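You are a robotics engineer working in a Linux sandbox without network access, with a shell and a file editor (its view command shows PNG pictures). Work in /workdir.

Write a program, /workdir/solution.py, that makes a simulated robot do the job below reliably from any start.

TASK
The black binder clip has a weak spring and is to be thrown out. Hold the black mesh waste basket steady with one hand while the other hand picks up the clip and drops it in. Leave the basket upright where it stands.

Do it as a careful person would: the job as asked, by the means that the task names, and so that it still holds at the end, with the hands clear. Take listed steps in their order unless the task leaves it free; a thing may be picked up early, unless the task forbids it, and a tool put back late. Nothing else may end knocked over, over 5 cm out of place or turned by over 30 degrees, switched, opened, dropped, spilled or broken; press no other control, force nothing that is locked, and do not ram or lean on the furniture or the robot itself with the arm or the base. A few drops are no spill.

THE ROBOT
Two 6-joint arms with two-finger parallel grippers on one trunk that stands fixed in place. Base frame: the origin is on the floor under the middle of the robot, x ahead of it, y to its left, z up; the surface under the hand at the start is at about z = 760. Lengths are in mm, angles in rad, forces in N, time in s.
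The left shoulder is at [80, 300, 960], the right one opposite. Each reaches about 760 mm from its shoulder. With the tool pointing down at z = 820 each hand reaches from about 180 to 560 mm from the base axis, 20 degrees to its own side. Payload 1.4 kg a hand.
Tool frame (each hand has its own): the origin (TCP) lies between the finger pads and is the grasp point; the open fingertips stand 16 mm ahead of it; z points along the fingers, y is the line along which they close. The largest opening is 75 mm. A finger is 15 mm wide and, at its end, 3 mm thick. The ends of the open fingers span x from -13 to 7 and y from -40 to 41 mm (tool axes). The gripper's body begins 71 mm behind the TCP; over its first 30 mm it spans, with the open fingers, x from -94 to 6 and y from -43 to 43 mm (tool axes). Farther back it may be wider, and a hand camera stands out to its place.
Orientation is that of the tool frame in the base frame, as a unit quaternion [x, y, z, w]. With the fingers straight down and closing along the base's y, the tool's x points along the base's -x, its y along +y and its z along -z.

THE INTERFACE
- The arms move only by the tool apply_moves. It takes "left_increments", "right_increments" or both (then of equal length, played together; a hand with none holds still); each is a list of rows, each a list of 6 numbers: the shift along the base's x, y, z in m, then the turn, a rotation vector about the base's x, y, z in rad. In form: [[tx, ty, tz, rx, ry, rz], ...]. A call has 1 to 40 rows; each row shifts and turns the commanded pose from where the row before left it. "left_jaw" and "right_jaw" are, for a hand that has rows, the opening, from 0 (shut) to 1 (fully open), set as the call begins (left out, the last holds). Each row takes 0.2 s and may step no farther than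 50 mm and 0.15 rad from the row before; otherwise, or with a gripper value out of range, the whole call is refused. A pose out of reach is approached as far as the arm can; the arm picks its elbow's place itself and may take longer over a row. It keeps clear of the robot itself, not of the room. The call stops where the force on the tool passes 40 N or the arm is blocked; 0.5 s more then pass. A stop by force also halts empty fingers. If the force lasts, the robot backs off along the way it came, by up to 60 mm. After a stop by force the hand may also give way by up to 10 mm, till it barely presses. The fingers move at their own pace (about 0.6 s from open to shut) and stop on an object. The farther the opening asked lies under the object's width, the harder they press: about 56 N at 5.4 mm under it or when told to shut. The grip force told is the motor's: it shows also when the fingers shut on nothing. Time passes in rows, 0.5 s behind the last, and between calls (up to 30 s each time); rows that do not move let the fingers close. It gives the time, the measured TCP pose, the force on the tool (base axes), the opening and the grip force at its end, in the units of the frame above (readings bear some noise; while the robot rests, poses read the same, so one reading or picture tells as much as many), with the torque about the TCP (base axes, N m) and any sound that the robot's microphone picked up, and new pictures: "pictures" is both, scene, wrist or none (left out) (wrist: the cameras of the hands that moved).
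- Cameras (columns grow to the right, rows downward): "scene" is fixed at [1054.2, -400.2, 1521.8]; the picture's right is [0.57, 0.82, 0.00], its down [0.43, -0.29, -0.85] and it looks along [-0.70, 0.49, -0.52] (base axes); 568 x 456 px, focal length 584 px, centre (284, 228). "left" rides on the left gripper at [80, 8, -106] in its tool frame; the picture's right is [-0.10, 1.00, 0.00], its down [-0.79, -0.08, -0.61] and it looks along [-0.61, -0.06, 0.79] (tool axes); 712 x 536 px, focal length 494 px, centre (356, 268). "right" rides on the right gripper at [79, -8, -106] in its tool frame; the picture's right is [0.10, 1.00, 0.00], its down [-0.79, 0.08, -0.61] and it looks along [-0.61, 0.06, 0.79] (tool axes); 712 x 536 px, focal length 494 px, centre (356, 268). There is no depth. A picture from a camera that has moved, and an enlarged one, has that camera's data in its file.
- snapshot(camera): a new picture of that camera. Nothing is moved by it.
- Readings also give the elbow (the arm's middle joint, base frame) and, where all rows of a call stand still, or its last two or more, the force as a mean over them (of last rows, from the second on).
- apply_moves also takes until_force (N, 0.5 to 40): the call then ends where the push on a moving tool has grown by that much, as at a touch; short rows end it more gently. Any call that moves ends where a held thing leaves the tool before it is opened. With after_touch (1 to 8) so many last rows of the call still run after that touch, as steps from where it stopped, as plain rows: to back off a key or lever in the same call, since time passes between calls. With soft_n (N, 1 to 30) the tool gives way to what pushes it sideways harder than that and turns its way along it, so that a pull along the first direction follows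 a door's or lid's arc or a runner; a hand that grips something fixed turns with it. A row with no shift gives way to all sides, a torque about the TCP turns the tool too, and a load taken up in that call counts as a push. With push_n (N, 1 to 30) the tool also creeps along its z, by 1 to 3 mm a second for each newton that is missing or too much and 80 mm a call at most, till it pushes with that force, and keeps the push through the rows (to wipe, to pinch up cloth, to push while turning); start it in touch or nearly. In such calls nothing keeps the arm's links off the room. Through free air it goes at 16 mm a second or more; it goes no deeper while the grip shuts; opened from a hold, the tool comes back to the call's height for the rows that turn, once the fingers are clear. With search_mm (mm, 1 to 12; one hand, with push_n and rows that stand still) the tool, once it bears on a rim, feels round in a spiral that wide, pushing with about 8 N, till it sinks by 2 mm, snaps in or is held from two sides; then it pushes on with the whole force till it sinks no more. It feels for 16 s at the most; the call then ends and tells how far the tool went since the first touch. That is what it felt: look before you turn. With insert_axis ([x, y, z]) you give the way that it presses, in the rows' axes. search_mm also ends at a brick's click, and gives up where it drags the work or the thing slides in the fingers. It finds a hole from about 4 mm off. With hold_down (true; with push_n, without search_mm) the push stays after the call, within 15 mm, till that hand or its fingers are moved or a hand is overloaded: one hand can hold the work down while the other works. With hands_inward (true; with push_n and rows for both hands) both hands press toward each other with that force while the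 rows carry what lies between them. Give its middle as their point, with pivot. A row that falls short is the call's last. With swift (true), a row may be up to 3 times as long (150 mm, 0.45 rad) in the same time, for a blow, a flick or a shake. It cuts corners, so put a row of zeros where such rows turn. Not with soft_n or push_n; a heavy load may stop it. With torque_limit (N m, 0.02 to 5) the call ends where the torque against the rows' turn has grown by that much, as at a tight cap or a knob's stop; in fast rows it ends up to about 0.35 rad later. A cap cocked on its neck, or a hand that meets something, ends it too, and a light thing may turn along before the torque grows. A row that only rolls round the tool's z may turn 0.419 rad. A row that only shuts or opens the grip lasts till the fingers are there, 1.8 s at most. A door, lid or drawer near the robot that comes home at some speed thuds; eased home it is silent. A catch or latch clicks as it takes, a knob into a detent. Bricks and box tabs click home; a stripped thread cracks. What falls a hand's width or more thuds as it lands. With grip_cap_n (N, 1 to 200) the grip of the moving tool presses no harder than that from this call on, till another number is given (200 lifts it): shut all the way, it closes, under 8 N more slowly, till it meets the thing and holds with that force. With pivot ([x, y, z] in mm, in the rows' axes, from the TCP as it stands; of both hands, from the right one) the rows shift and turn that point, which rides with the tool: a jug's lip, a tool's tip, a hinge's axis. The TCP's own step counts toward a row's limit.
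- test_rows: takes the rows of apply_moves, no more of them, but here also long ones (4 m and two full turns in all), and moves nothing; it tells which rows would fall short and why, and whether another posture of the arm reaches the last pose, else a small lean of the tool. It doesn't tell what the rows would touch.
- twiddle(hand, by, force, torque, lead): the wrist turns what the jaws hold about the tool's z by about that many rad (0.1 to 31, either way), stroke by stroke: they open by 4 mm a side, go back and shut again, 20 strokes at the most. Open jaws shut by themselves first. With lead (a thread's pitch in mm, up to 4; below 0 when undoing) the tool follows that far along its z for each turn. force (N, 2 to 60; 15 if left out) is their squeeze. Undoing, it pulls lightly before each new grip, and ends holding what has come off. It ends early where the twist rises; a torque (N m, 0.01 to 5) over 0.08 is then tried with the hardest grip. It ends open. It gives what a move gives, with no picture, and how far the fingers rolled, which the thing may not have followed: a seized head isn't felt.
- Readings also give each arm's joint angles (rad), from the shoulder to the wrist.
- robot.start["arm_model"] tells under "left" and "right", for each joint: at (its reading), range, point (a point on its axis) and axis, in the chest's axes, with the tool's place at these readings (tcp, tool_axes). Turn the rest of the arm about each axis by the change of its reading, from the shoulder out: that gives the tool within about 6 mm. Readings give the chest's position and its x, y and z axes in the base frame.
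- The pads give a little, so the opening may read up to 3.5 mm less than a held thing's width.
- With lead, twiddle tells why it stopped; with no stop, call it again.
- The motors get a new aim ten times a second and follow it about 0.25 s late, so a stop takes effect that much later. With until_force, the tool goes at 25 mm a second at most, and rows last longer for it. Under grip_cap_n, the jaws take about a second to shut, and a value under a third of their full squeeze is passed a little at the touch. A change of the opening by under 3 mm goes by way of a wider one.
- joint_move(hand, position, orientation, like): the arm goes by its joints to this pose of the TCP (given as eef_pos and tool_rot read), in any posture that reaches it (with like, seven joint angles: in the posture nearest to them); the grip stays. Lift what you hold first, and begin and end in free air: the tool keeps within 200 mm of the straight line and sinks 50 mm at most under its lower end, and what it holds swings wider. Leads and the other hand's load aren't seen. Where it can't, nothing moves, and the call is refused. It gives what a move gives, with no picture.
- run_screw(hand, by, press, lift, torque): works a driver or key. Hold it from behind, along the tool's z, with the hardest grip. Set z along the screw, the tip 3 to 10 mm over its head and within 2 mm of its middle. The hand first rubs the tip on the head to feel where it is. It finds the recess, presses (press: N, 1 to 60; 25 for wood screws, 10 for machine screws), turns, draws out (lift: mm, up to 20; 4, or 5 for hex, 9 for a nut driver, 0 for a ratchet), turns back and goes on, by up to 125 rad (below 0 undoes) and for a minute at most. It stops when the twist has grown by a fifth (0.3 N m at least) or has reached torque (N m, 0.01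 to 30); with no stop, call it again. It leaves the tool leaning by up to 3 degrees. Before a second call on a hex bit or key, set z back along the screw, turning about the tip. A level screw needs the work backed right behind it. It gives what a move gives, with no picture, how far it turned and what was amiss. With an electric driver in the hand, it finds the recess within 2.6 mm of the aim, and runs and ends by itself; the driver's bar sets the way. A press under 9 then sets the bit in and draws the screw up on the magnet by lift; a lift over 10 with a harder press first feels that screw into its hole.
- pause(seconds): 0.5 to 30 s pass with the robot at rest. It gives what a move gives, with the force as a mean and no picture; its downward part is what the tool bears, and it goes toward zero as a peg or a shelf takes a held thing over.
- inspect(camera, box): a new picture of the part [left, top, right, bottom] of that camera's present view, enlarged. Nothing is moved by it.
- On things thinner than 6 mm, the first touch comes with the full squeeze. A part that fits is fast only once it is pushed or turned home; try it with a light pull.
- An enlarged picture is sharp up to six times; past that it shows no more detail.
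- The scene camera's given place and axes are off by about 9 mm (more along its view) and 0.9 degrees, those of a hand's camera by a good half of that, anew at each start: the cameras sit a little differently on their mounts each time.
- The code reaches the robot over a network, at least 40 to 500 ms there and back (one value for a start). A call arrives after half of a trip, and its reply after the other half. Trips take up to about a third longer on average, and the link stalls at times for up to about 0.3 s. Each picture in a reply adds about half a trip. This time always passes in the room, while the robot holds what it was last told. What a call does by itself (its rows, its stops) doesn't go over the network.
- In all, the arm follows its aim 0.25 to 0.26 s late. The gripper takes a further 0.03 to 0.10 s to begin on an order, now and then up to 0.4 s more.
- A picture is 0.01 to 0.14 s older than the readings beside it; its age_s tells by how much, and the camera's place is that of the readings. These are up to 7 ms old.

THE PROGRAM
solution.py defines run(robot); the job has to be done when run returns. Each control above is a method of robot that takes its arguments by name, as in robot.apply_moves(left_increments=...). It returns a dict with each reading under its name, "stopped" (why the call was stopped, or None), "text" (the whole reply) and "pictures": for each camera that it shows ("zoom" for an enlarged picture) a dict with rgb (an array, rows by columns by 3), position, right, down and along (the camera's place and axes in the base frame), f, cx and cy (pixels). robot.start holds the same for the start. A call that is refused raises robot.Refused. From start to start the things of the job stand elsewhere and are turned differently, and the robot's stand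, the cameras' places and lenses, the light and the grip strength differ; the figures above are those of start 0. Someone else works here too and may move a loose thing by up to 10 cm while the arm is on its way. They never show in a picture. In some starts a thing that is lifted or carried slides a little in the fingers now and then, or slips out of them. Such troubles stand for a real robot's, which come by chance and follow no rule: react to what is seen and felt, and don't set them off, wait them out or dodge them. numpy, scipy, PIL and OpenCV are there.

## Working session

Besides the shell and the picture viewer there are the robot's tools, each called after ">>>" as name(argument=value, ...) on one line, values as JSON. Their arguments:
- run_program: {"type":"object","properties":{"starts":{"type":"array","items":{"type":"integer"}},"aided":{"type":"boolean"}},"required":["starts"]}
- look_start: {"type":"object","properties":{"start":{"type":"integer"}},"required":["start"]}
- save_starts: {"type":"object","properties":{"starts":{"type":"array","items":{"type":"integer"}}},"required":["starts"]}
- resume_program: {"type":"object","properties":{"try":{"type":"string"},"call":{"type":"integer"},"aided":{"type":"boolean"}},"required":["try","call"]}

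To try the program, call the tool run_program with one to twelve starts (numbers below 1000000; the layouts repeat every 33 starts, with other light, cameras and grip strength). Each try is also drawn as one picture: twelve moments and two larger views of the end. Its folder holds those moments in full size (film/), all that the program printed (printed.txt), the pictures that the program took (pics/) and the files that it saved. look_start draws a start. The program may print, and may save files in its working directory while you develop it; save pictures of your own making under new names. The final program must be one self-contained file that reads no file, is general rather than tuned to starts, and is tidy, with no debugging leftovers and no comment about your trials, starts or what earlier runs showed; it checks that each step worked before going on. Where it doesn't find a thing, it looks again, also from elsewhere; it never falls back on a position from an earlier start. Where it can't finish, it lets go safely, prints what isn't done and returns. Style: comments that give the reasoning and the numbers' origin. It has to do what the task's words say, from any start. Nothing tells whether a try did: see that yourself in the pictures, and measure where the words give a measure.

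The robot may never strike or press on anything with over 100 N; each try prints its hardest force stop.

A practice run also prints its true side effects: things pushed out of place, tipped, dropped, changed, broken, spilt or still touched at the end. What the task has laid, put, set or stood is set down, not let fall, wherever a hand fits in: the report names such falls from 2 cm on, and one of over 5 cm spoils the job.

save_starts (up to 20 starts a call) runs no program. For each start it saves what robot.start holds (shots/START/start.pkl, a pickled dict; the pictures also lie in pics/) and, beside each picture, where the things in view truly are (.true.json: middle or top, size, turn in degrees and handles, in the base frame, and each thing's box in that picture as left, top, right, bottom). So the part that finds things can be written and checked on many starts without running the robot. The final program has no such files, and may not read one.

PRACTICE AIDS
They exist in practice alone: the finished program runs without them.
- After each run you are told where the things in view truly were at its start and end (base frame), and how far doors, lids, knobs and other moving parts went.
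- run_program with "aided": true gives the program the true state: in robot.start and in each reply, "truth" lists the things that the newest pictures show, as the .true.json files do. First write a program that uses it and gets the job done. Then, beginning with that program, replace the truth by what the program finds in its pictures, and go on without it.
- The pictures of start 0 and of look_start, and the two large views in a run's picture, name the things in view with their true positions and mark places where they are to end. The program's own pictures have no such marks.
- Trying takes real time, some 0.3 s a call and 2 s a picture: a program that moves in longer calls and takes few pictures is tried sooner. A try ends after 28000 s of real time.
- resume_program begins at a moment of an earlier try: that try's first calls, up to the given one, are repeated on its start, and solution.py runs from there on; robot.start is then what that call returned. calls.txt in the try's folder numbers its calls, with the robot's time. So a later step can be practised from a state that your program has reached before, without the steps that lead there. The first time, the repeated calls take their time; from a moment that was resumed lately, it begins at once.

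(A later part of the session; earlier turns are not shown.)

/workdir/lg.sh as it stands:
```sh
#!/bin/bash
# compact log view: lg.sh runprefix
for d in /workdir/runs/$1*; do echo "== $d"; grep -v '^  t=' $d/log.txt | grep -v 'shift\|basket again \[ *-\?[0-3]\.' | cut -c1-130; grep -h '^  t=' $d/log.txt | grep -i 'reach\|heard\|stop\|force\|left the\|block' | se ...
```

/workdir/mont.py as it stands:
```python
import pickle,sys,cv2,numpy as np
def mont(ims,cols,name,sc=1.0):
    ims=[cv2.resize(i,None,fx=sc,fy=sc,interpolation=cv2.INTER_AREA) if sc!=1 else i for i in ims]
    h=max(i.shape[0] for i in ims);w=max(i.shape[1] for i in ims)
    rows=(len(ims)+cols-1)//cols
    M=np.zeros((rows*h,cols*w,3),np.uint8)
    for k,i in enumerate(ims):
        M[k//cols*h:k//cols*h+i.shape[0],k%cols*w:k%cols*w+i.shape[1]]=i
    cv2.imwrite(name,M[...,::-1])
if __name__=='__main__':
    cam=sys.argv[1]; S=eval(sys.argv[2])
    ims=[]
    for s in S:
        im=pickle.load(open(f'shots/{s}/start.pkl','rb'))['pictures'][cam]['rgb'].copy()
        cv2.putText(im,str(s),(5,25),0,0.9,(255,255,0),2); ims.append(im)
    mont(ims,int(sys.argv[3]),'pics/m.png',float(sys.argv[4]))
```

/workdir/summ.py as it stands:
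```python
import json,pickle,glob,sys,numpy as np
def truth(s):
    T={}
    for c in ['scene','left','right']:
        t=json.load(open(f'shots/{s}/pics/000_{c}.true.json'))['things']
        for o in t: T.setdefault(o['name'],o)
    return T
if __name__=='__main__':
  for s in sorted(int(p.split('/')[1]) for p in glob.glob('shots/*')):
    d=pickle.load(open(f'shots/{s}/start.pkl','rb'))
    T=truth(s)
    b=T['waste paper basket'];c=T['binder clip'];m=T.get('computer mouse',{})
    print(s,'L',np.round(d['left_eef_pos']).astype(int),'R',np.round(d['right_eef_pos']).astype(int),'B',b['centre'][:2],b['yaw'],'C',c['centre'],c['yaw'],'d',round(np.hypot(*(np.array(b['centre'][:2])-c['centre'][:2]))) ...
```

```bash
cd /workdir && cat dev/d_view.py dev/e1_basket.py dev/e2_clip.py
```

```text
# -------------------------------------------------------------------- vision

class View:
    """A picture with its camera. Brightness is kept as a logarithm, so that
    contrasts are ratios and do not depend on the light or the exposure."""

    def __init__(self, picture):
        self.position = np.array(picture["position"], float)
        self.basis = np.array([picture[k] for k in ("right", "down", "along")], float)
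        self.f = picture["f"]
        self.centre = np.array([picture["cx"], picture["cy"]]) - 0.5
        self.grey = picture["rgb"].astype(np.float32).mean(-1)
        self.open = np.ones(self.grey.shape, np.float32)      # 0 where the own hand is
        self.blurs, self.fields = {}, {}
        self.picture = picture #DBG

    def project(self, points):
        """Pixels of points, and the pixels per mm there."""
        local = (points - self.position) @ self.basis.T
        scale = self.f / np.maximum(local[..., 2], 1e-3)
        return self.centre + local[..., :2] * scale[..., None], scale

    def box(self, point, radius):
        """The part of the picture that shows `radius` mm round a point; a sixth of it at least."""
        pixel, scale = self.project(point)
        size = np.array(self.grey.shape[::-1])
        half = size / 2 * np.clip(2 * radius * scale / size[1], 1 / 6, 1)
        pixel = np.clip(pixel, half, size - half)
        return [int(edge) for edge in (*(pixel - half), *(pixel + half))]

    def shade(self, blur):
        if blur not in self.blurs:
            self.blurs[blur] = np.log(cv2.GaussianBlur(self.grey, (0, 0), blur) + 8)
        return self.blurs[blur]

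    def edges(self, reach):
        """Sharp edges, counted alike however strong, spread over `reach` pixels.

        Two channels point to the brighter side. Two more hold twice that angle,
        so that the two sides of a wire add up instead of cancelling.
        """
        if reach not in self.fields:
            shade = np.log(cv2.GaussianBlur(self.grey, (0, 0), 1.2) + 40)     # 40 mutes dark grain
            dx, dy = (cv2.Sobel(shade, cv2.CV_32F, *order) for order in ((1, 0), (0, 1)))
            thin = cv2.Canny(np.int16(1000 * dx), np.int16(1000 * dy), 200, 200, L2gradient=True) > 0
            # Shadows' borders stay under a slope of 0.25; the clip's outline passes 0.6.
            strength = np.clip((np.hypot(dx, dy) - 0.25) / 0.35, 0, 1) * thin * self.open
            angle = np.arctan2(dy, dx)
            field = np.dstack([strength * f(n * angle) for n in (1, 2) for f in (np.cos, np.sin)])
            self.fields[reach] = cv2.GaussianBlur(field, (0, 0), reach) * reach * np.sqrt(2 * np.pi)
        return self.fields[reach]

    @staticmethod
    def sample(image, pixels, border=cv2.BORDER_REPLICATE):
        flat = np.clip(pixels, -9, 9999).astype(np.float32).reshape(-1, 2)
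        padded = np.resize(flat, (len(flat) // 1024 + 1, 1024, 2))
        values = cv2.remap(image, padded, None, cv2.INTER_LINEAR, borderMode=border)
        channels = image.shape[2:]
        return values.reshape(-1, *channels)[:len(flat)].reshape(pixels.shape[:-1] + channels)

    def sees(self, pixels):
        """1 for pixels inside the picture and not behind the own hand, else 0."""
        return self.sample(self.open, pixels, cv2.BORDER_CONSTANT)

    def contrast(self, pixels, normals, reach):
        """How much brighter it is `reach` pixels along the normals than against them."""
        shade = self.shade(reach / 2)
        return (self.sample(shade, pixels + reach * normals)
                - self.sample(shade, pixels - reach * normals))


def turn_left(vectors):
    """Unit normals of directions in a picture."""
    normals = np.stack([vectors[..., 1], -vectors[..., 0]], -1)
    return normals / (np.linalg.norm(normals, axis=-1, keepdims=True) + 1e-9)


def climb(score, start, spread, reaches, count=120, rounds=5):
    """Maximise score(candidates, reach) by the cross-entropy method, coarse to fine."""
    random = np.random.default_rng(0)
    best = np.array(start, float)
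    shape = np.diag(np.asarray(spread, float) ** 2)
    for reach in reaches:
        for _ in range(rounds):
            tries = random.multivariate_normal(best, shape, count)
            tries[0] = best
            scores = score(tries, reach)
            elite = tries[np.argsort(-scores)[:count // 8]]
            shape = 0.35 * shape + 0.65 * (elite - best).T @ (elite - best) / len(elite)
            best = elite[:5].mean(0)
    return best, score(best[None], reaches[-1])[0]


def peaks(scores, spacing, count):
    """Flat indices of the highest local maxima of a gridded score."""
    top = np.flatnonzero(scores == ndimage.maximum_filter(scores, spacing))
    return top[np.argsort(-scores.ravel()[top])[:count]]


# The outline of a finger's end as its hand's camera sees it: tool x, distance
# outward from the gripping face, tool z. Fitted to pictures of the fingers.
FINGER_OUTLINE = np.array([[-30.5, 0, -20], [-4.4, 0, 16], [6.7, 0, 16], [6.7, 3, 16],
                           [5.6, 7.4, -5], [6.6, 13.3, -25]])


def finger_score(view, tcp, axes, gap, shifts, reach):
    """How well the fingers' outline fits if the camera sits `shifts` off its given place."""
    total = 0
    for side in (-1, 1):
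        corners = (FINGER_OUTLINE + [0, gap / 2, 0]) * [1, side, 1]
        corners = view.project(tcp + (corners - shifts[:, None]) @ axes.T)[0]
        edges = np.diff(corners, axis=1)[:, :, None]
        pixels = corners[:, :-1, None] + edges * np.linspace(0.05, 0.95, 10)[:, None]
        contrast = view.contrast(pixels, side * turn_left(edges), reach)
        # The fingers are dark, but the carpet and the basket can be darker.
        evidence = np.abs(np.tanh(contrast / 0.3).mean(-1) + 0.1) - 0.1
        total = total + evidence @ [2, 1, 0.7, 1.5, 1.5] / 13.4
    return total


def find_camera_shift(sightings):
    """A hand camera's true place less its given one (tool axes), from views of its fingers."""
    def score(shifts, reach):
        fit = np.mean([finger_score(*sighting, shifts, reach) for sighting in sightings], axis=0)
        return fit - 0.01 * ((shifts / 5) ** 2).sum(-1)      # mounts differ by about 5 mm

    steps = np.arange(-14, 15, 2.0)
    shifts = np.stack(grid(steps, steps, steps), -1)
    starts = shifts[peaks(score(shifts, 5).reshape(3 * [len(steps)]), 3, 3)]
    return max((climb(score, s, [1.5] * 3, (3, 1.5), 80) for s in starts), key=lambda r: r[1])


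def mask_hand(view, tcp, axes, gap):
    """Mark the part of a hand camera's view that its own fingers and their slide cover."""
    foot = [[-55, 0, -55], [-55, 32, -55], [7, 32, -55], [7, 0, -55]]
    parts = [(np.vstack([FINGER_OUTLINE, foot]) + [0, gap / 2, 0]) * [1, side, 1] for side in (-1, 1)]
    parts.append(np.stack(grid([-94, -35], [-70, 70], [-55, -70]), -1))
    for part in parts:
        pixels = view.project(tcp + part @ axes.T)[0]
        cv2.fillConvexPoly(view.open, cv2.convexHull(pixels.astype(np.int32)), 0)
    view.open = cv2.erode(view.open, np.ones((7, 7)))
# ---------------------------------------------------------------- the basket

# The solid band that forms the rim, fitted to close pictures of it.
BAND_WIDTH = 6.5
BAND_HEIGHT = 12.5


def leaning(tilts):
    """Rotation matrices for small turns about the base's x and y."""
    return Rotation.from_rotvec(np.pad(tilts, ((0, 0), (0, 1)))).as_matrix()


def band_outline(view, rims, turns, count):
    """The band's two edges as points, outward normals and visible lengths; and its middle line."""
    ring = level(np.arange(count) * 2 * np.pi / count)
    section = np.stack(grid([RIM_RADIUS, RIM_RADIUS - BAND_WIDTH], [0, -BAND_HEIGHT]), -1)
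    corners = ring[:, None] * section[:, :1] + UP * section[:, 1:]
    pixels = view.project(rims[:, None] + corners.reshape(-1, 3) @ turns.transpose(0, 2, 1))[0]
    pixels = pixels.reshape(len(rims), count, 4, 2)
    middle = pixels.mean(2)
    across = (pixels * turn_left(np.roll(middle, -1, 1) - np.roll(middle, 1, 1))[:, :, None]).sum(-1)
    eye = np.einsum("ni,nij->nj", view.position - rims, turns)[:, None]
    edges = []
    for side in (1, -1):
        outermost = (side * across).argmax(-1)
        line = np.take_along_axis(pixels, outermost[..., None, None], 2)[:, :, 0]
        # Seen edge-on, the near and the far arc overlap. A line of sight cuts
        # the ring's cylinder twice; the edge shows if the other cut misses the band.
        sight = corners[np.arange(count), outermost] - eye
        power = (eye[..., :2] ** 2).sum(-1) - (RIM_RADIUS - BAND_WIDTH / 2) ** 2
        other_cut = power / (sight[..., :2] ** 2).sum(-1)
        height = eye[..., 2] + other_cut * sight[..., 2]
        clear = np.abs(height + BAND_HEIGHT / 2) > BAND_HEIGHT / 2 - 1
        steps = np.roll(line, -1, 1) - line
        points = line + steps / 2
        lengths = np.minimum(np.linalg.norm(steps, axis=-1), 60) * clear * view.sees(points)
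        edges.append((points, side * turn_left(steps), lengths))
    return edges, middle


def rim_score(view, rims, turns, reach, count):
    """Evidence for a rim: a plain band between two unbroken edges.

    Contrast is averaged along short arcs before its sign is dropped, which
    cancels the mesh's own texture and allows a lighter or darker background.
    """
    edges, middle = band_outline(view, rims, turns, count)
    shade = view.sample(view.shade(1.0), middle)
    rough = np.tanh(np.abs(shade - np.roll(shade, 1, 1)) / 0.25) + 2 * np.maximum(0, shade - np.log(120))
    evidence, length = 0, 100.0            # a short piece of outline proves little
    for points, normals, lengths in edges:
        contrast = np.tanh(view.contrast(points, normals, reach) / 0.3) * lengths
        arcs = contrast.reshape(len(rims), -1, 4).sum(-1)
        evidence = evidence + np.abs(arcs).sum(-1) - 0.5 * (rough * lengths).sum(-1)
        length = length + lengths.sum(-1)
    return evidence / length


def find_basket(view, centre, radius):
    """The middle of the basket's mouth near `centre` and the fit's quality, from the scene camera."""
    def score(places, reach):
        rims = places + UP * RIM_Z
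        # The floor of the basket is a solid black disc, though an arm may hide most of it.
        floor = view.project(rims[:, None] - UP * (BASKET_HEIGHT - 10)
                             + 0.7 * FOOT_RADIUS * level(np.arange(12) * np.pi / 6))[0]
        darkest = np.percentile(view.sample(view.shade(2.0), floor) * view.sees(floor), 25, axis=-1)
        return (rim_score(view, rims, leaning(0 * rims[:, :2]), reach, 96)
                - 0.5 * np.maximum(0, darkest - np.log(70)) - 0.015 * (places[:, 2] / 12) ** 2)

    steps = np.arange(-radius, radius + 1, 5.0)
    places = np.stack(grid(centre[0] + steps, centre[1] + steps, [0]), -1)
    scores = np.array([score(row, 2) for row in np.split(places, len(steps))])
    starts = places[peaks(scores, 7, 6)]
    place, quality = max((climb(score, s, [3, 3, 6], (2, 1.2), 64) for s in starts),
                         key=lambda r: r[1])
    return place + UP * RIM_Z, quality


def fit_rim(sightings, rim):
    """Where the rim is for a hand whose camera took these (view, TCP) pairs, near the guess `rim`.

    The hand leans up to 6 degrees off its readings, so the rim seems to lean
    about the TCP; that lean is fitted too. The guess is good to about 15 mm.
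    """
    def score(values, reach):
        turns = leaning(values[:, 3:])
        rims = rim + values[:, :3]
        fits = [rim_score(view, tcp + np.einsum("nij,nj->ni", turns, rims - tcp), turns, reach, 128)
                for view, tcp in sightings]
        return np.mean(fits, 0) - 0.004 * ((values / [15, 15, 8, 0.05, 0.05]) ** 2).sum(-1)

    xs, zs = np.arange(-30, 31, 6.0), np.arange(-12, 13, 6.0)
    values = np.stack(grid(xs, xs, zs, [0], [0]), -1)
    starts = values[peaks(score(values, 10).reshape(len(xs), len(xs), -1), 3, 4)]
    best, quality = max((climb(score, s, [5, 5, 4, 0.03, 0.03], (10, 6, 4, 2), 64, 6) for s in starts),
                        key=lambda r: r[1])
    INFO['lean'] = best[3:] #DBG
    return rim + best[:3], quality
# ------------------------------------------------------------------ the clip

# The clip's black body is sheet steel, 32 mm wide along its own x. Its section
# (y toward the wire handles) is a wedge between two flat leaves; fitted to
# enlarged pictures. Each sheet joins two corners.
CLIP_WIDTH = 32.0
CLIP_CORNERS = np.array([[-10, -7.1], [-8.3, 8.2], [-2.4, -8], [7.1, 6.7], [11.7, -1.3]])
CLIP_SHEETS = np.array([[0, 1], [0, 2], [1, 3], [0, 4], [1, 4]])

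# The two wire handles lie one on the other: a loop that sticks out of the mouth.
CLIP_HANDLE = np.array([[-5.3, 16, -1.9], [-5.6, 36, -4.7], [-3, 39.7, -5.3],
                        [3, 39.7, -5.3], [5.6, 36, -4.7], [5.3, 16, -1.9]])

# The ways it can lie (flat, upside down, on its back, on one end): the turn from its own
# axes, the height of its middle, and its width along x, where it is pinched.
RESTS = [(np.eye(3), 8.0, 32.0),
         (Rotation.from_euler("xy", [6, 180], degrees=True).as_matrix(), 7.5, 32.0),
         (Rotation.from_euler("x", 96, degrees=True).as_matrix(), 9.0, 32.0),
         (Rotation.from_euler("y", 90, degrees=True).as_matrix(), 16.0, 16.0)]


# A sighting: the point on the desk under the body, its yaw, its rest and the fit's quality.
Clip = namedtuple("Clip", "spot yaw rest quality lean")
ANY_YAW = np.arange(24) * np.pi / 12


def pieces(lines):
    """Middles and spans of pieces, about 4 mm long, of straight lines."""
    marks = [np.linspace(first, last, int(np.linalg.norm(last - first) / 4) + 2) for first, last in lines]
    return np.vstack([(m[1:] + m[:-1]) / 2 for m in marks]), np.vstack([np.diff(m, axis=0) for m in marks])


CLIP_ENDS = [np.insert(CLIP_CORNERS, 0, side * CLIP_WIDTH / 2, axis=1) for side in (-1, 1)]
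CLIP_EDGES = pieces([*zip(*CLIP_ENDS), *CLIP_ENDS[0][CLIP_SHEETS], *CLIP_ENDS[1][CLIP_SHEETS]])
CLIP_WIRES = pieces(zip(CLIP_HANDLE, CLIP_HANDLE[1:]))


def meets_clip(eye, sights):
    """Whether lines of sight from `eye` (the clip's own axes) pass through one of its sheets."""
    x, y, z = np.moveaxis(sights, -1, 0)
    hit = False
    for first, last in CLIP_CORNERS[CLIP_SHEETS]:
        (dy, dz), (oy, oz) = last - first, np.moveaxis(first - eye[..., 1:], -1, 0)
        slant = y * dz - z * dy + 1e-9
        share, reach = (oy * z - oz * y) / slant, (oy * dz - oz * dy) / slant
        hit = hit | ((np.abs(share - 0.5) <= 0.5) & (np.abs(eye[..., 0] + reach * x) <= CLIP_WIDTH / 2))
    return hit


def clip_outline(view, poses, rest):
    """Pixels, normals and visible lengths of the body's outline, then of the wires.

    A pose is the point on the desk under the body, its yaw and the camera's lean.
    """
    turn, height, _ = RESTS[rest]
    yaw = Rotation.from_rotvec(poses[:, 3:4] * UP).as_matrix()
    to_base = (leaning(poses[:, 4:6]) @ yaw @ turn).transpose(0, 2, 1)
    middle = poses[:, None, :3] + UP * height
    eye = (view.position - middle) @ to_base.transpose(0, 2, 1)
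    for points, spans in (CLIP_EDGES, CLIP_WIRES):
        sights = points - eye
        aside = np.cross(unit(sights), spans)
        lengths = np.linalg.norm(aside, axis=-1) + 1e-9
        aside /= lengths[..., None]
        left, right = meets_clip(eye, sights - aside), meets_clip(eye, sights + aside)
        # An edge is on the outline where steel lies on just one side of it.
        lengths *= left ^ right if points is CLIP_EDGES[0] else ~(left | right)
        pixels = view.project(middle + points @ to_base)[0]
        along = view.project(middle + (points + 0.1 * spans) @ to_base)[0] - pixels
        yield pixels, turn_left(along) * np.where(left, -1, 1)[..., None], lengths


def clip_score(view, poses, rest, reach):
    """The share of the clip's outline, light outside and dark inside, and of its wires that shows."""
    (pixels, normals, lengths), (wires, across, wire_lengths) = clip_outline(view, poses, rest)
    field = view.edges(reach)
    body = (view.sample(field, pixels, cv2.BORDER_CONSTANT)[..., :2] * normals).sum(-1)
    x, y = np.moveaxis(across, -1, 0)
    doubled = view.sample(field, wires, cv2.BORDER_CONSTANT)
    wire = doubled[..., 2] * (x * x - y * y) + doubled[..., 3] * 2 * x * y
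    evidence = (np.tanh(1.5 * body) * lengths).sum(-1) + 0.4 * (np.tanh(1.5 * wire) * wire_lengths).sum(-1)
    return evidence / (lengths.sum(-1) + 0.4 * wire_lengths.sum(-1))


def dark_spots(view, centre, radius, count):
    """Places on the desk near `centre` that show a clip-sized dark patch in light surroundings."""
    steps = np.arange(-radius, radius + 1, 4.0)
    offsets = np.stack(grid(steps, steps, [0]), -1)
    spots = np.append(centre[:2], DESK_Z) + offsets
    pixels, scale = view.project(spots + UP * 8)
    ring = level(np.arange(16) * np.pi / 8)[:, :2] * scale[:, None, None]
    shade = view.shade(1.0)
    inside = view.sample(shade, pixels[:, None] + 5 * ring).mean(-1)
    outside = np.percentile(view.sample(shade, pixels[:, None] + 26 * ring), 30, axis=-1)
    scores = (outside - inside) * view.sees(pixels) * (scale < 12)
    scores *= np.linalg.norm(offsets, axis=1) < radius
    scores = ndimage.gaussian_filter(scores.reshape(len(steps), -1), 1.0)
    return [spots[k] for k in peaks(scores, 9, count) if scores.flat[k] > 0.25]


def fit_clip(view, spot, doubt, yaws, rest):
    """The best fit within about `doubt` mm of `spot`, near one of these yaws."""
    scale = view.project(spot)[1]
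    reaches = [max(round(mm * scale), 1.5) for mm in (2, 1, 0.5)]
    ray = unit(spot + UP * 8 - view.position)
    frame = np.array([unit(np.cross(ray, UP)), unit(np.cross(np.cross(ray, UP), ray)), ray])

    def score(values, reach):           # places count across and along the line of sight
        poses = np.column_stack([spot + values[:, :3] @ frame, values[:, 3:]])
        turned = np.abs(values[:, 3:4] - yaws).min(-1)
        prior = (((values[:, :3] / doubt) ** 2).sum(-1) + ((poses[:, 2] - DESK_Z) / 10) ** 2
                 + (turned / 0.12) ** 2 + ((values[:, 4:] / 0.05) ** 2).sum(-1))
        return clip_score(view, poses, rest, reach) - 0.006 * prior

    across = np.arange(-doubt * (1 if len(yaws) > 1 else 2.5), doubt * (1 if len(yaws) > 1 else 2.5) + 1, 3.0)
    depths = [0] if len(yaws) > 1 else [-doubt, 0, doubt]
    values = np.stack(grid(across, across, depths, yaws, [0], [0]), -1)
    scores = score(values, reaches[0]).reshape(len(across), len(across), len(depths), -1)
    best, quality = max((climb(score, start, [2, 2, 0.7 * doubt, 0.1, 0.03, 0.03], reaches, 64, 6)
                         for start in values[peaks(scores, 3, 3)]), key=lambda r: r[1])
    return Clip(spot + best[:3] @ frame, best[3], rest, quality, best[4:])
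```

```bash
cd /workdir && ./lg.sh 008_start26; ./lg.sh 008_start0; cat dev/lib.py; cat build.sh; ls runs | tail -20
```

```text
== /workdir/runs/008_start26
  TRUE waste paper basket [648.0, -31.0, 908.0] -135.0 0
  TRUE binder clip [704.0, 220.0, 771.0] 26.0 0
basket [ 632.8  -27.2 1033.9] 0.54
spot None 0.79 #0 [700.7 216.8 760.3] yaw 26 rest 0 q 0.83
rim [ 650.3  -31.6 1045.3] [17.5 -4.4 11.4] 0.46 [-0.4 -0.7]
rim [ 648.   -33.3 1050. ] [-2.3 -1.7  4.7] 0.48 [-0.3  1. ]
rim [ 650.9  -31.2 1051.6] [2.9 2.1 1.6] 0.41 [-1.9  0.3]
hold miss [0.1 2.2 0. ]
grasp [20. 45.  6.] room 87 height 8 cost 6.5
  TRUE waste paper basket [645.0, -32.0, 908.0] -134.0 0
  TRUE computer mouse [755.0, 108.0, 784.0] -122.0 0
follow [12.1 -9.2  4.8] #4 [712.8 207.6 765.1] yaw 26 rest 0 q 0.71
follow [ 0.1 -4.4 -0.5] #5 [712.8 203.3 764.6] yaw 25 rest 0 q 0.69
  TRUE waste paper basket [645.0, -33.0, 908.0] -134.0 0
follow [ 1.1 -2.1  0.5] #6 [713.9 201.2 765.2] yaw 24 rest 0 q 0.47
spot left 0.70 #7 [714.2 206.  765.6] yaw 28 rest 0 q 0.68
grasp [20. 48.  6.] room 80 height 6 cost 7.4
follow [ 1.6 -0.7 -0.5] #8 [715.8 205.3 765.2] yaw 25 rest 0 q 0.70
  TRUE binder clip [703.0, 220.0, 771.0] 26.0 0
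follow [-1.5 -3.8 -1.8] #9 [714.3 201.5 763.3] yaw 25 rest 0 q 0.61
  TRUE waste paper basket [644.0, -33.0, 908.0] -134.0 0
follow [ 2.5 -1.7 -3.2] #10 [716.8 199.7 760.1] yaw 23 rest 0 q 0.44
spot left 0.70 #11 [714.5 205.9 765.6] yaw 25 rest 0 q 0.62
grasp [20. 48.  6.] room 82 height 6 cost 8.2
follow [ 0.9 -0.5 -1.8] #12 [715.4 205.4 763.8] yaw 29 rest 0 q 0.63
follow [-3.4 -1.1  0.6] #13 [712.  204.4 764.4] yaw 24 rest 0 q 0.54
follow [-0.1 -0.1 -3.1] #14 [711.9 204.3 761.3] yaw 25 rest 0 q 0.54
grasp miss across 4.9 along -5.4 height 9.7
follow [0.3 1.  5. ] #15 [712.2 205.2 766.3] yaw 24 rest 0 q 0.55
follow [ 0.7  0.1 -4.8] #16 [712.9 205.4 761.4] yaw 24 rest 0 q 0.57
grasp miss across 3.2 along -4.5 height 10.4
follow [-0.2 -0.   4.9] #17 [712.7 205.3 766.3] yaw 25 rest 0 q 0.50
follow [ 2.2 -1.8 -5.1] #18 [714.9 203.6 761.2] yaw 22 rest 0 q 0.53
grasp miss across 2.7 along -1.0 height 10.8
spot left 0.65 #19 [714.2 207.3 765.7] yaw 29 rest 0 q 0.59
spot left 0.41 #20 [770.9 134.6 771.8] yaw 131 rest 0 q 0.39
grasp [20. 48.  6.] room 80 height 6 cost 7.3
  TRUE binder clip [703.0, 221.0, 771.0] 26.0 0
follow [ 0.8 -5.1 -0.8] #21 [715.1 202.2 764.9] yaw 23 rest 0 q 0.68
follow [-2.3  1.7 -0.6] #22 [712.8 203.9 764.3] yaw 27 rest 0 q 0.63
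follow [ 0.1  0.7 -3.3] #23 [713.  204.6 761. ] yaw 21 rest 0 q 0.40
spot left 0.68 #24 [715.4 205.8 765.4] yaw 24 rest 0 q 0.60
grasp [25. 48.  6.] room 78 height 6 cost 8.5
follow [-2.5  2.8  0.7] #25 [712.8 208.5 766.1] yaw 24 rest 0 q 0.70
follow [-1.3 -3.7 -0.8] #26 [711.5 204.9 765.2] yaw 29 rest 0 q 0.58
follow [ 0.8 -0.7 -4.2] #27 [712.3 204.1 761. ] yaw 23 rest 0 q 0.50
grasp miss across 4.2 along -5.6 height 10.5
follow [ 3.2 -2.2  5.3] #28 [715.4 201.9 766.3] yaw 20 rest 0 q 0.48
follow [ 1.5  0.  -5.8] #29 [716.9 202.  760.5] yaw 22 rest 0 q 0.41
spot left 0.68 #30 [713.4 208.1 766.2] yaw 25 rest 0 q 0.60
spot left 0.41 #31 [749.1 148.9 772.8] yaw 146 rest 0 q 0.33
grasp [20. 48.  6.] room 84 height 6 cost 8.0
follow [ 3.4 -3.4 -3.7] #32 [716.7 204.6 762.6] yaw 26 rest 0 q 0.67
follow [-4.7 -0.6  1.4] #33 [712.  204.  763.9] yaw 26 rest 0 q 0.53
follow [ 1.2 -0.1 -2.9] #34 [713.2 204.  761.1] yaw 24 rest 0 q 0.59
grasp miss across 1.3 along -3.8 height 9.8
  TRUE binder clip [702.0, 221.0, 771.0] 26.0 0
follow [-2.   0.7  5.1] #35 [711.2 204.7 766.1] yaw 24 rest 0 q 0.53
follow [ 1.3 -0.3 -4.7] #36 [712.6 204.4 761.4] yaw 25 rest 0 q 0.54
grasp miss across 1.1 along -1.3 height 10.8
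follow [ 0.4 -1.   2.9] #37 [713.  203.3 764.4] yaw 24 rest 0 q 0.65
follow [-0.8  1.2 -3.7] #38 [712.2 204.5 760.7] yaw 22 rest 0 q 0.51
grasp miss across 4.7 along -7.3 height 11.1
spot left 0.61 #39 [712.2 208.9 766.3] yaw 30 rest 0 q 0.59
grasp [15. 48.  6.] room 84 height 7 cost 6.8
follow [ 2.2 -2.6 -1.4] #40 [714.4 206.2 764.9] yaw 24 rest 0 q 0.67
follow [-4.3 -0.5  0.2] #41 [710.1 205.7 765.1] yaw 27 rest 0 q 0.64
follow [ 1.1 -1.1 -4. ] #42 [711.2 204.7 761.1] yaw 23 rest 0 q 0.50
grasp miss across 5.0 along -5.5 height 10.3
follow [-1.2  1.6  5.6] #43 [710.  206.3 766.7] yaw 26 rest 0 q 0.51
follow [ 0.2  1.4 -4.9] #44 [710.2 207.7 761.8] yaw 25 rest 0 q 0.49
grasp miss across -0.8 along -1.6 height 10.3
follow [1.2 0.6 3.8] #45 [711.4 208.3 765.5] yaw 25 rest 0 q 0.62
follow [ 0.5 -0.  -4. ] #46 [712.  208.2 761.5] yaw 24 rest 0 q 0.57
grasp miss across 2.9 along -3.5 height 10.2
spot left 0.64 #47 [711.7 208.9 766.5] yaw 29 rest 0 q 0.61
spot left 0.40 #48 [768.6 136.4 773. ] yaw 131 rest 0 q 0.37
  t=93.2 l n=6 d=[14.   0.  27.4]  -> [711.3 208.8 826.4]   ['left hand out of reach, approached as far as the arm can: row 5 (row 5: the arm is stretched; short by 5.0 mm and 0.0 rad)']
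  t=246.5 l n=6 d=[15.4 -0.4 26.5]  -> [712.4 209.5 834.2]   ['left hand out of reach, approached as far as the arm can: row 5 (row 5: the arm is stretched; short by 3.0 mm and 0.0 rad)']
  t=287.4 r n=10 d=[ 0.   0.  91.5]  -> [ 645.6 -161.1 1131.5]   ['right hand out of reach, approached as far as the arm can: row 9 (row 9: the arm is stretched; short by 5.0 mm and 0.0 rad)']
== /workdir/runs/008_start0
  TRUE waste paper basket [573.0, -105.0, 908.0] -135.0 0
  TRUE binder clip [630.0, 152.0, 771.0] 142.0 0
basket [ 564.7 -104.1 1047.7] 0.65
spot None 0.79 #0 [631.7 159.1 763.6] yaw 144 rest 0 q 0.75
rim [ 580.9 -101.9 1056. ] [16.2  2.2  8.3] 0.58 [ 2.  -3.7]
rim [ 583.9 -103.7 1055.9] [ 3.  -1.8 -0.1] 0.53 [ 2.9 -3. ]
rim [ 576.8 -103.5 1059.3] [-7.2  0.2  3.4] 0.41 [ 3.8 -1.5]
hold miss [-0.7 -4.   0. ]
grasp [-10.  30.  -9.] room 45 height 49 cost 3.5
  TRUE waste paper basket [574.0, -106.0, 908.0] -135.0 0
  TRUE binder clip [630.0, 152.0, 771.0] 143.0 0
  TRUE computer mouse [681.0, 34.0, 784.0] -122.0 0
follow [17.2 -4.3  3.9] #4 [649.  154.8 767.5] yaw 146 rest 0 q 0.68
  TRUE binder clip [626.0, 156.0, 771.0] 135.0 0
follow [-3.4  5.9 -3.8] #5 [645.5 160.7 763.7] yaw 149 rest 0 q 0.12
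spot left 0.71 #6 [646.  159.6 767.6] yaw 138 rest 0 q 0.73
grasp [-10.  33.  -9.] room 51 height 46 cost 3.7
  TRUE waste paper basket [575.0, -104.0, 909.0] -135.0 0
  TRUE binder clip [626.0, 157.0, 771.0] 134.0 0
follow [ 0.4  2.  -0.5] #7 [646.4 161.6 767.1] yaw 139 rest 0 q 0.71
follow [ 0.2  1.5 -0.5] #8 [646.6 163.  766.6] yaw 138 rest 0 q 0.74
  TRUE waste paper basket [575.0, -104.0, 909.0] -135.0 1
  TRUE binder clip [626.0, 156.0, 771.0] 134.0 0
follow [-2.6  3.5  0.2] #9 [644.  166.6 766.8] yaw 138 rest 0 q 0.63
grasp miss across -6.6 along 0.3 height 2.8
drop [-40.  20.  20.] room 35 cost 2.9
  t=89.4 l n=3 d=[0. 0. 0.] jaw=0.8 -> [ 525.4  -78.7 1072.1]   ['heard: thud']
import sys,pickle,time,glob,os; sys.path[:0]=['.','dev']
for f in ['a_head','b_arm','c_poses','d_view','e1_basket','e2_clip']:
    if os.path.exists(f'dev/{f}.py'): exec(open(f'dev/{f}.py').read())
INFO={}
def log(*a): print(*a)
from summ import truth
from mont import mont
np.set_printoptions(precision=1,suppress=True,linewidth=170)
def start(s): return pickle.load(open(f'shots/{s}/start.pkl','rb'))
def data(r): return {d['tag']:d for d in pickle.load(open(f'runs/{r}/data.pkl','rb'))}
def gam(im): return np.clip((im/255.)**0.65*255,0,255).astype(np.uint8)
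def draw_rim(im,v,rim,tilt,tcp=None,col=(255,255,0),k=1):
    T=leaning(np.array(tilt,float)[None])
    if tcp is not None: rim=tcp+T[0]@(rim-tcp)
    e,m=band_outline(v,rim[None],T,160)
    for P,n,w in e:
        for p,ww in zip(P[0],w[0]):
            if ww>0: cv2.circle(im,tuple(np.round((p+.5)*k-.5).astype(int)),2,col,-1)
def draw_clip(im,v,pose,rest,col=(255,255,0),k=1):
    P,n,w=clip_outline(v,pose[None],rest)
    for p,ww in zip(P[0],w[0]):
        if ww>0: cv2.circle(im,tuple(np.round((p+.5)*k-.5).astype(int)),1,col,-1)
def crop_clip(v,pose,rest,txt='',half=32,size=300):
    u,s=v.project(pose[:3]+UP*8); h=max(int(half*s),8); k=size/(2*h)
    im=cv2.resize(cv2.getRectSubPix(gam(v.picture['rgb']),(2*h,2*h),tuple(map(float,u))),(size,size))
    for P,n,w in clip_outline(v,pose[None],rest):
      for p,nn,ww in zip(P[0],n[0],w[0]):
        a=(p-u)*k+size/2-.5
        if ww>0: cv2.circle(im,tuple(np.round(a).astype(int)),2,(255,255,0),-1); cv2.line(im,tuple(np.round(a).astype(int)),tuple(np.round(a+6*nn).astype(int)),(0,255,0))
    cv2.putText(im,txt,(3,16),0,.55,(255,0,0),2); return im
def handview(d,name,shift,key=None):
    v=View(d['pics'][key or name]); v.position=v.position+d['axes']@shift; mask_hand(v,d['tcp'],d['axes'],d['gap']); return v
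def shift_of(D,name,tags):
    return find_camera_shift([(View(D[t]['pics'][name]),D[t]['tcp'],D[t]['axes'],D[t]['gap']) for t in tags])
#!/bin/bash
# usage: build.sh part...   (debug build)
cd /workdir/dev; for f in "$@"; do cat $f.py; echo; echo; done > ../solution.py; python3 -m py_compile ../solution.py
003_start0
004_start1
005_start0
005_start13
005_start22
005_start25
005_start26
005_start8
006_start0
006_start22
006_start3
007_start22
008_start0
008_start18
008_start24
008_start25
008_start26
008_start3
```

View /workdir/runs/008_start0/fits.png

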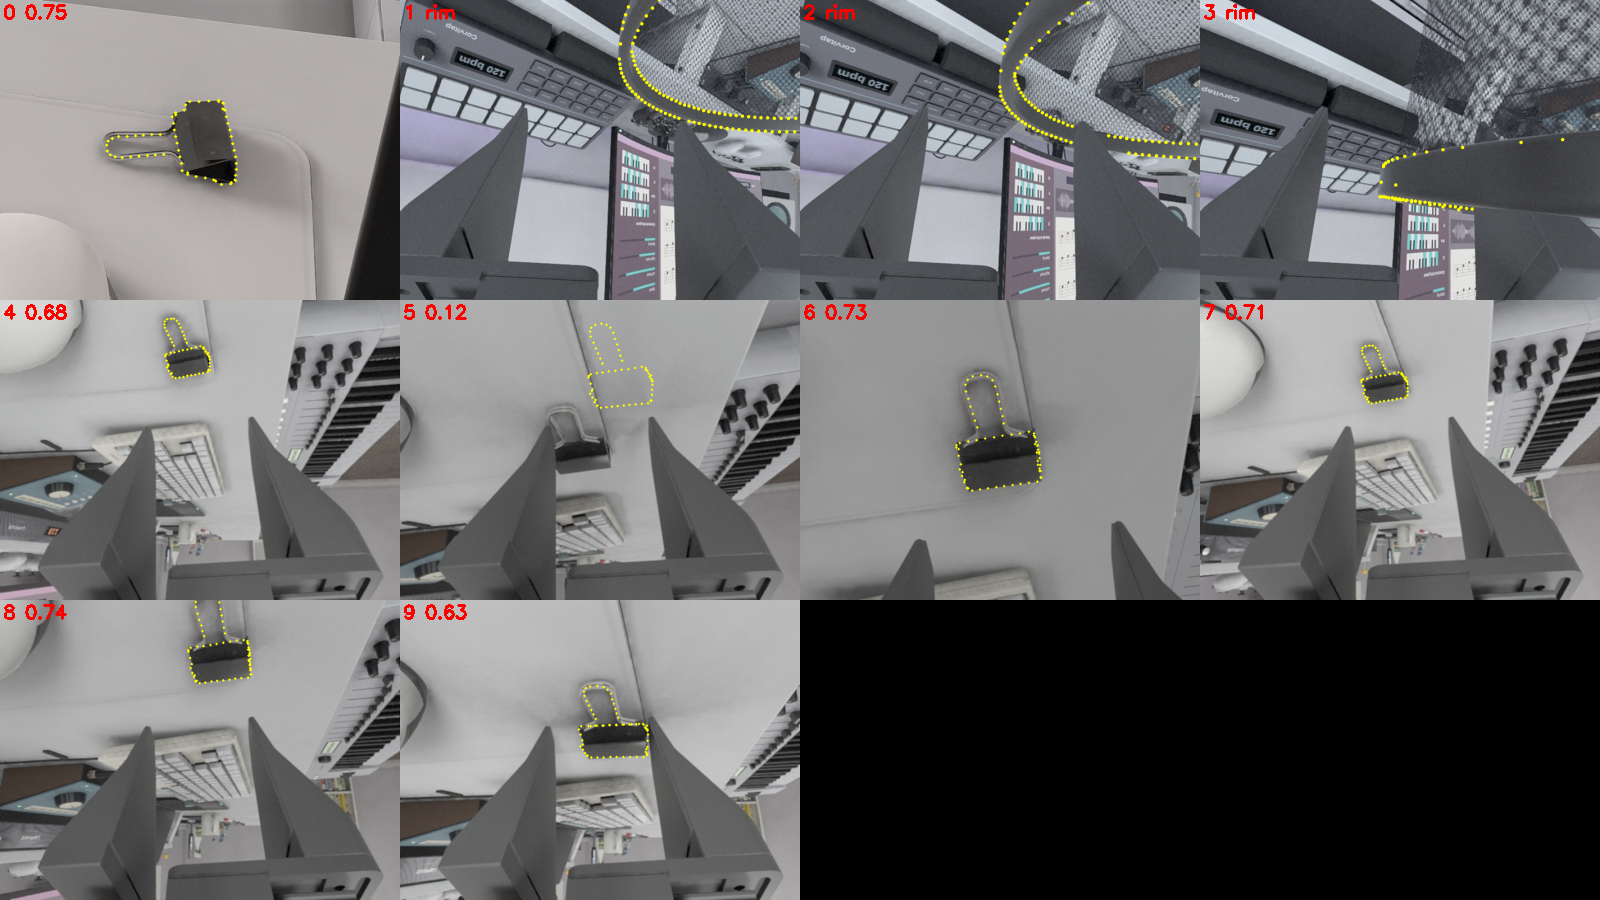

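```bash
cd /workdir && cut -c1-230 runs/008_start0/log.txt | sed -n 1,80p
```

```text
  TRUE waste paper basket [573.0, -105.0, 908.0] -135.0 0
  TRUE binder clip [630.0, 152.0, 771.0] 142.0 0
basket [ 564.7 -104.1 1047.7] 0.65
spot None 0.79 #0 [631.7 159.1 763.6] yaw 144 rest 0 q 0.75
  t=13.0 r n=21 d=[143.9  69.1 233.5] jaw=1.0 -> [ 540.5 -231.5 1120. ] lag [ 2.2  2.8 -2.3] gap 75.0 F [-5.9 -2.8 -3.9]  
basket again [-0.1 -0.1 -0.1] 0.62
  t=15.5 r n=1 d=[0. 0. 0.] res=wrist -> [ 540.5 -231.3 1120.1] lag [ 2.2  2.6 -2.4] gap 75.0 F [-5.8 -1.7 -4.1]  
right shift [-3.5 -1.   4.6]
rim [ 580.9 -101.9 1056. ] [16.2  2.2  8.3] 0.58 [ 2.  -3.7]
  t=18.8 r n=5 d=[ 18.5   4.8 -34.1]  -> [ 559.7 -225.7 1090.1] lag [ 1.5  1.8 -6.6] gap 75.0 F [-1.  -1.2  1.7]  
basket again [-0.4  0.1 -0.4] 0.58
  t=21.1 r n=1 d=[0. 0. 0.] res=wrist -> [ 559.7 -225.7 1089.9] lag [ 1.5  1.8 -6.4] gap 75.0 F [-0.5  0.   2.9]  
right shift [-3.4 -1.   4.4]
rim [ 583.9 -103.7 1055.9] [ 3.  -1.8 -0.1] 0.53 [ 2.9 -3. ]
  t=25.3 r n=8 d=[  2.3  -2.6 -44. ]  -> [ 564.6 -225.4 1034.4] lag [-1.1 -1.1  5.2] gap 75.0 F [5.8 1.1 2.2]  
  t=26.4 r n=1 d=[0. 0. 3.]  -> [ 564.6 -225.6 1034.4] lag [-1.1 -0.9  8.2] gap 75.0 F [ 2.2  1.5 -0.2]  
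basket again [-0.2  0.3 -0.3] 0.55
  t=28.8 r n=1 d=[0. 0. 0.] res=wrist -> [ 564.6 -225.7 1034.6] lag [-1.1 -0.8  8. ] gap 75.0 F [ 0.4  1.1 -1.3]  
rim [ 576.8 -103.5 1059.3] [-7.2  0.2  3.4] 0.41 [ 3.8 -1.5]
hold miss [-0.7 -4.   0. ]
  t=32.0 r n=4 d=[-0.7 -4.   0. ]  -> [ 563.7 -228.8 1038.3] lag [-0.9 -1.7  4.3] gap 75.0 F [4.3 1.5 2.3]  
  t=33.3 r n=2 d=[ 0.1 -0.4 -3.7]  -> [ 564.1 -228.7 1035. ] lag [-1.2 -2.2  3.9] gap 75.0 F [4.5 1.4 1.2]  
  t=34.4 r n=1 d=[0.  0.  3.4]  -> [ 564.  -228.9 1034.9] lag [-1.1 -2.   7.4] gap 75.0 F [-1.4  0.9 -2.2]  
  t=40.1 r n=3 d=[0. 0. 0.] p_n=15 jaw=0.0 -> [ 564.3 -228.3 1036.9] lag [-1.4 -2.6  5.4] gap 10.9 F [2.9 1.2 0.9]  
grasp [-10.  30.  -9.] room 45 height 49 cost 3.5
  t=44.8 l n=16 d=[ 188.8 -164.7  -12.2] jaw=0.68 -> [588.3 136.1 877.1] lag [-0.3 -0.7 -4.3] gap 51.0 F [-6.2  3.9 -1.2]  
  t=45.9 l n=1 d=[0. 0. 0.] res=wrist -> [588.4 136.  877.1] lag [-0.4 -0.6 -4.3] gap 51.0 F [-6.1  3.8 -0.5]  
left shift [ 4.9  0.6 -0.4]
  TRUE waste paper basket [574.0, -106.0, 908.0] -135.0 0
  TRUE binder clip [630.0, 152.0, 771.0] 143.0 0
  TRUE computer mouse [681.0, 34.0, 784.0] -122.0 0
follow [17.2 -4.3  3.9] #4 [649.  154.8 767.5] yaw 146 rest 0 q 0.68
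  t=49.2 l n=8 d=[ 55.6  16.1 -58.2]  -> [648.7 148.9 830.9] lag [ -5.2   2.7 -16.3] gap 51.0 F [-10.2   3.1   1.2]  
  t=50.3 l n=1 d=[0. 0. 0.] res=wrist -> [643.7 150.5 816.4] lag [-0.2  1.1 -1.8] gap 51.1 F [-20.9   6.9  -0.6]  
left shift [4.3 0.7 0.3]
  TRUE binder clip [626.0, 156.0, 771.0] 135.0 0
follow [-3.4  5.9 -3.8] #5 [645.5 160.7 763.7] yaw 149 rest 0 q 0.12
  t=54.2 l n=9 d=[-39.2 -21.6  65.9]  -> [593.9 133.5 861.4] lag [10.5 -3.5 19.1] gap 51.0 F [ 9.5 -4.2  1. ]  
  t=55.3 l n=1 d=[0. 0. 0.] res=wrist -> [592.7 133.8 859.8] lag [11.7 -3.8 20.7] gap 51.0 F [10.1 -3.4  0.6]  
spot left 0.71 #6 [646.  159.6 767.6] yaw 138 rest 0 q 0.73
grasp [-10.  33.  -9.] room 51 height 46 cost 3.7
  t=60.9 l n=7 d=[-7.1  7.  -6.3] jaw=0.68 -> [585.6 141.  852.8] lag [11.7 -4.1 21.4] gap 51.0 F [ 5.  -1.4 -1. ]  
  t=62.0 l n=1 d=[0. 0. 0.] res=wrist -> [585.6 141.  852.8] lag [11.7 -4.1 21.4] gap 51.0 F [ 3.3 -0.9 -1. ]  
  TRUE waste paper basket [575.0, -104.0, 909.0] -135.0 0
  TRUE binder clip [626.0, 157.0, 771.0] 134.0 0
follow [ 0.4  2.  -0.5] #7 [646.4 161.6 767.1] yaw 139 rest 0 q 0.71
  t=64.9 l n=7 d=[ 55.2  18.  -34.6]  -> [643.7 155.9 832.7] lag [ 8.8 -1.   6.9] gap 51.0 F [-1.7  0.5  0.9]  
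  t=66.0 l n=1 d=[0. 0. 0.] res=wrist -> [643.7 156.  832.5] lag [ 8.8 -1.1  7.1] gap 51.0 F [-7.3  2.   0. ]  
follow [ 0.2  1.5 -0.5] #8 [646.6 163.  766.6] yaw 138 rest 0 q 0.74
  t=69.3 l n=9 d=[ -2.7   4.4 -49.8]  -> [642.4 158.8 785.4] lag [7.4 0.5 4.4] gap 51.0 F [ 1.6 -0.3  1.9]  
  t=70.6 l n=2 d=[-0.7  0.8 -3. ]  -> [642.6 158.9 785. ] lag [6.5 1.2 1.8] gap 51.0 F [ 6.  -3.   4.1]  
  t=71.8 l n=2 d=[ 0.  0. -3.]  -> [642.6 158.6 784.8] lag [ 6.5  1.5 -1. ] gap 51.1 F [ 6.2 -3.5  4.2]  
  t=73.1 l n=2 d=[ 0.  0. -3.]  -> [642.5 158.7 784.6] lag [ 6.6  1.4 -3.8] gap 51.1 F [ 6.1 -3.6  5.5]  
  t=74.4 l n=2 d=[ 0.  0. -3.]  -> [642.5 158.7 784.4] lag [ 6.6  1.4 -6.6] gap 51.1 F [ 7.  -3.6  6.6]  
  t=75.5 l n=1 d=[ 0.  0. 14.]  -> [642.1 158.8 785.7] lag [7.  1.3 6.1] gap 50.9 F [ 3.7 -2.7  1.5]  
  t=76.6 l n=1 d=[0. 0. 0.] res=wrist -> [642.1 158.7 785.7] lag [7.  1.4 6.1] gap 50.9 F [ 6.3 -2.   2.4]  
  TRUE waste paper basket [575.0, -104.0, 909.0] -135.0 1
  TRUE binder clip [626.0, 156.0, 771.0] 134.0 0
follow [-2.6  3.5  0.2] #9 [644.  166.6 766.8] yaw 138 rest 0 q 0.63
grasp miss across -6.6 along 0.3 height 2.8
  t=78.7 l n=3 d=[0. 0. 0.] p_n=200 jaw=0.0 -> [639.1 162.  785.9] lag [10.  -1.9  5.9] gap 31.1 F [-8.   1.   1.7]  
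  t=82.0 l n=12 d=[-42.9 -20.4  94.6]  -> [595.8 143.2 863.4] lag [10.4 -3.5 23. ] gap 31.1 F [ 6.7 -1.9  0.6]  
drop [-40.  20.  20.] room 35 cost 2.9
  t=87.8 l n=21 d=[ -69.5 -223.2  192.9]  -> [ 525.9  -78.3 1072.3] lag [10.9 -5.2  7. ] gap 31.1 F [-0.1  0.1  2.4]  
  t=89.4 l n=3 d=[0. 0. 0.] jaw=0.8 -> [ 525.4  -78.7 1072.1] lag [11.4 -4.8  7.2] gap 60.1 F [-2.5  1.6 -0.4]  ['heard: thud']
  t=92.1 l n=9 d=[-30.  60.  90.]  -> [ 497.5  -24.1 1145.5] lag [ 9.3  0.6 23.8] gap 60.1 F [-0.2 -0.6 -2.3]  
  t=94.0 r n=3 d=[0. 0. 0.] jaw=1.0 -> [ 563.8 -227.2 1037.9] lag [-0.9 -3.7  4.4] gap 75.0 F [-4.3 -1.3 -2.8]  
  t=96.9 r n=10 d=[ 0.   0.  91.4]  -> [ 563.  -227.1 1132.2] lag [-0.1 -3.8  1.5] gap 75.0 F [-5.7 -1.5 -4.9]  
  t=99.4 r n=8 d=[-60. -60.  30.]  -> [ 503.8 -288.  1157.8] lag [-0.9 -2.9  5.9] gap 75.0 F [5.4 1.3 7.3]  
```

```bash
cd /workdir/runs/008_start0 && ls . film pics && cut -c1-400 calls.txt | sed -n 14,30p; cat pics/*left*.json | head -60
```

```text
.:
calls.txt
film
film.png
fits.png
log.txt
pics
printed.txt
solution.py
views.pkl

film:
00_0s.png
01_3s.png
02_13s.png
03_19s.png
04_25s.png
05_32s.png
06_46s.png
07_61s.png
08_72s.png
09_79s.png
10_94s.png
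11_100s.png

pics:
000_left.json
000_left.png
000_right.json
000_right.png
000_scene.json
000_scene.png
001_scene.json
001_scene.png
002_scene.json
002_scene.png
003_zoom.json
003_zoom.png
006_scene.json
006_scene.png
007_right.json
007_right.png
010_scene.json
010_scene.png
011_right.json
011_right.png
015_scene.json
015_scene.png
016_right.json
016_right.png
024_left.json
024_left.png
027_left.json
027_left.png
030_left.json
030_left.png
031_zoom.json
031_zoom.png
034_left.json
034_left.png
036_left.json
036_left.png
045_left.json
045_left.png
14 32.0 s apply_moves
15 33.3 s apply_moves
16 34.4 s apply_moves
17 40.1 s apply_moves
18 44.8 s apply_moves
19 45.9 s apply_moves
20 49.2 s apply_moves
21 50.3 s apply_moves
22 54.2 s apply_moves
23 55.3 s apply_moves
24 57.2 s inspect
25 60.9 s apply_moves
26 62.0 s apply_moves
27 64.9 s apply_moves
28 66.0 s apply_moves
29 69.3 s apply_moves
30 70.6 s apply_moves
{"position": [320.1, 307.8, 991.0], "right": [0.1061, 0.9943, 0.0087], "down": [0.7799, -0.0887, 0.6196], "along": [0.6169, -0.0591, -0.7849], "f": 494.4, "cx": 356.0, "cy": 268.0, "age_s": 0.045}{"position": [489.5, 64.0, 928.4], "right": [-0.6179, 0.7772, -0.1187], "down": [0.2201, 0.316, 0.9228], "along": [0.7548, 0.5442, -0.3664], "f": 494.4, "cx": 356.0, "cy": 268.0, "age_s": 0.04}{"position": [545.3, 77.1, 865.8], "right": [-0.6229, 0.7753, -0.1045], "down": [0.2185, 0.3006, 0.9283], "along": [0.7513, 0.5554, -0.3566], "f": 494.4, "cx": 356.0, "cy": 268.0, "age_s": 0.022}{"position": [497.8, 59.9, 915.1], "right": [-0.6254, 0.7786, -0.0511], "down": [0.2835, 0.2877, 0.9148], "along": [0.727, 0.5577, -0.4006], "f": 494.4, "cx": 356.0, "cy": 268.0, "age_s": 0.051}{"position": [482.1, 74.0, 901.7], "right": [-0.5574, 0.828, -0.0604], "down": [0.2593, 0.2426, 0.9349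], "along": [0.7887, 0.5054, -0.3499], "f": 494.4, "cx": 356.0, "cy": 268.0, "age_s": 0.035}{"position": [537.3, 89.0, 873.5], "right": [-0.5552, 0.8232, -0.1186], "down": [0.1807, 0.2586, 0.949], "along": [0.8119, 0.5053, -0.2923], "f": 494.4, "cx": 356.0, "cy": 268.0, "age_s": 0.045}{"position": [535.7, 93.5, 829.5], "right": [-0.5467, 0.8292, -0.1165], "down": [0.2019, 0.2655, 0.9428], "along": [0.8126, 0.4919, -0.3125], "f": 494.4, "cx": 356.0, "cy": 268.0, "age_s": 0.032}
```

```bash
cd /workdir && python3 -c "
import cv2,numpy as np
a=[cv2.imread(f'runs/008_start0/pics/{n}_left.png') for n in ('024','027','036','045')]
g=lambda im:np.clip((im/255.)**0.65*255,0,255).astype(np.uint8)
cv2.imwrite('pics/m.png',g(np.vstack([np.hstack(a[:2]),np.hstack(a[2:])])))"
```

```text
(no output)
```

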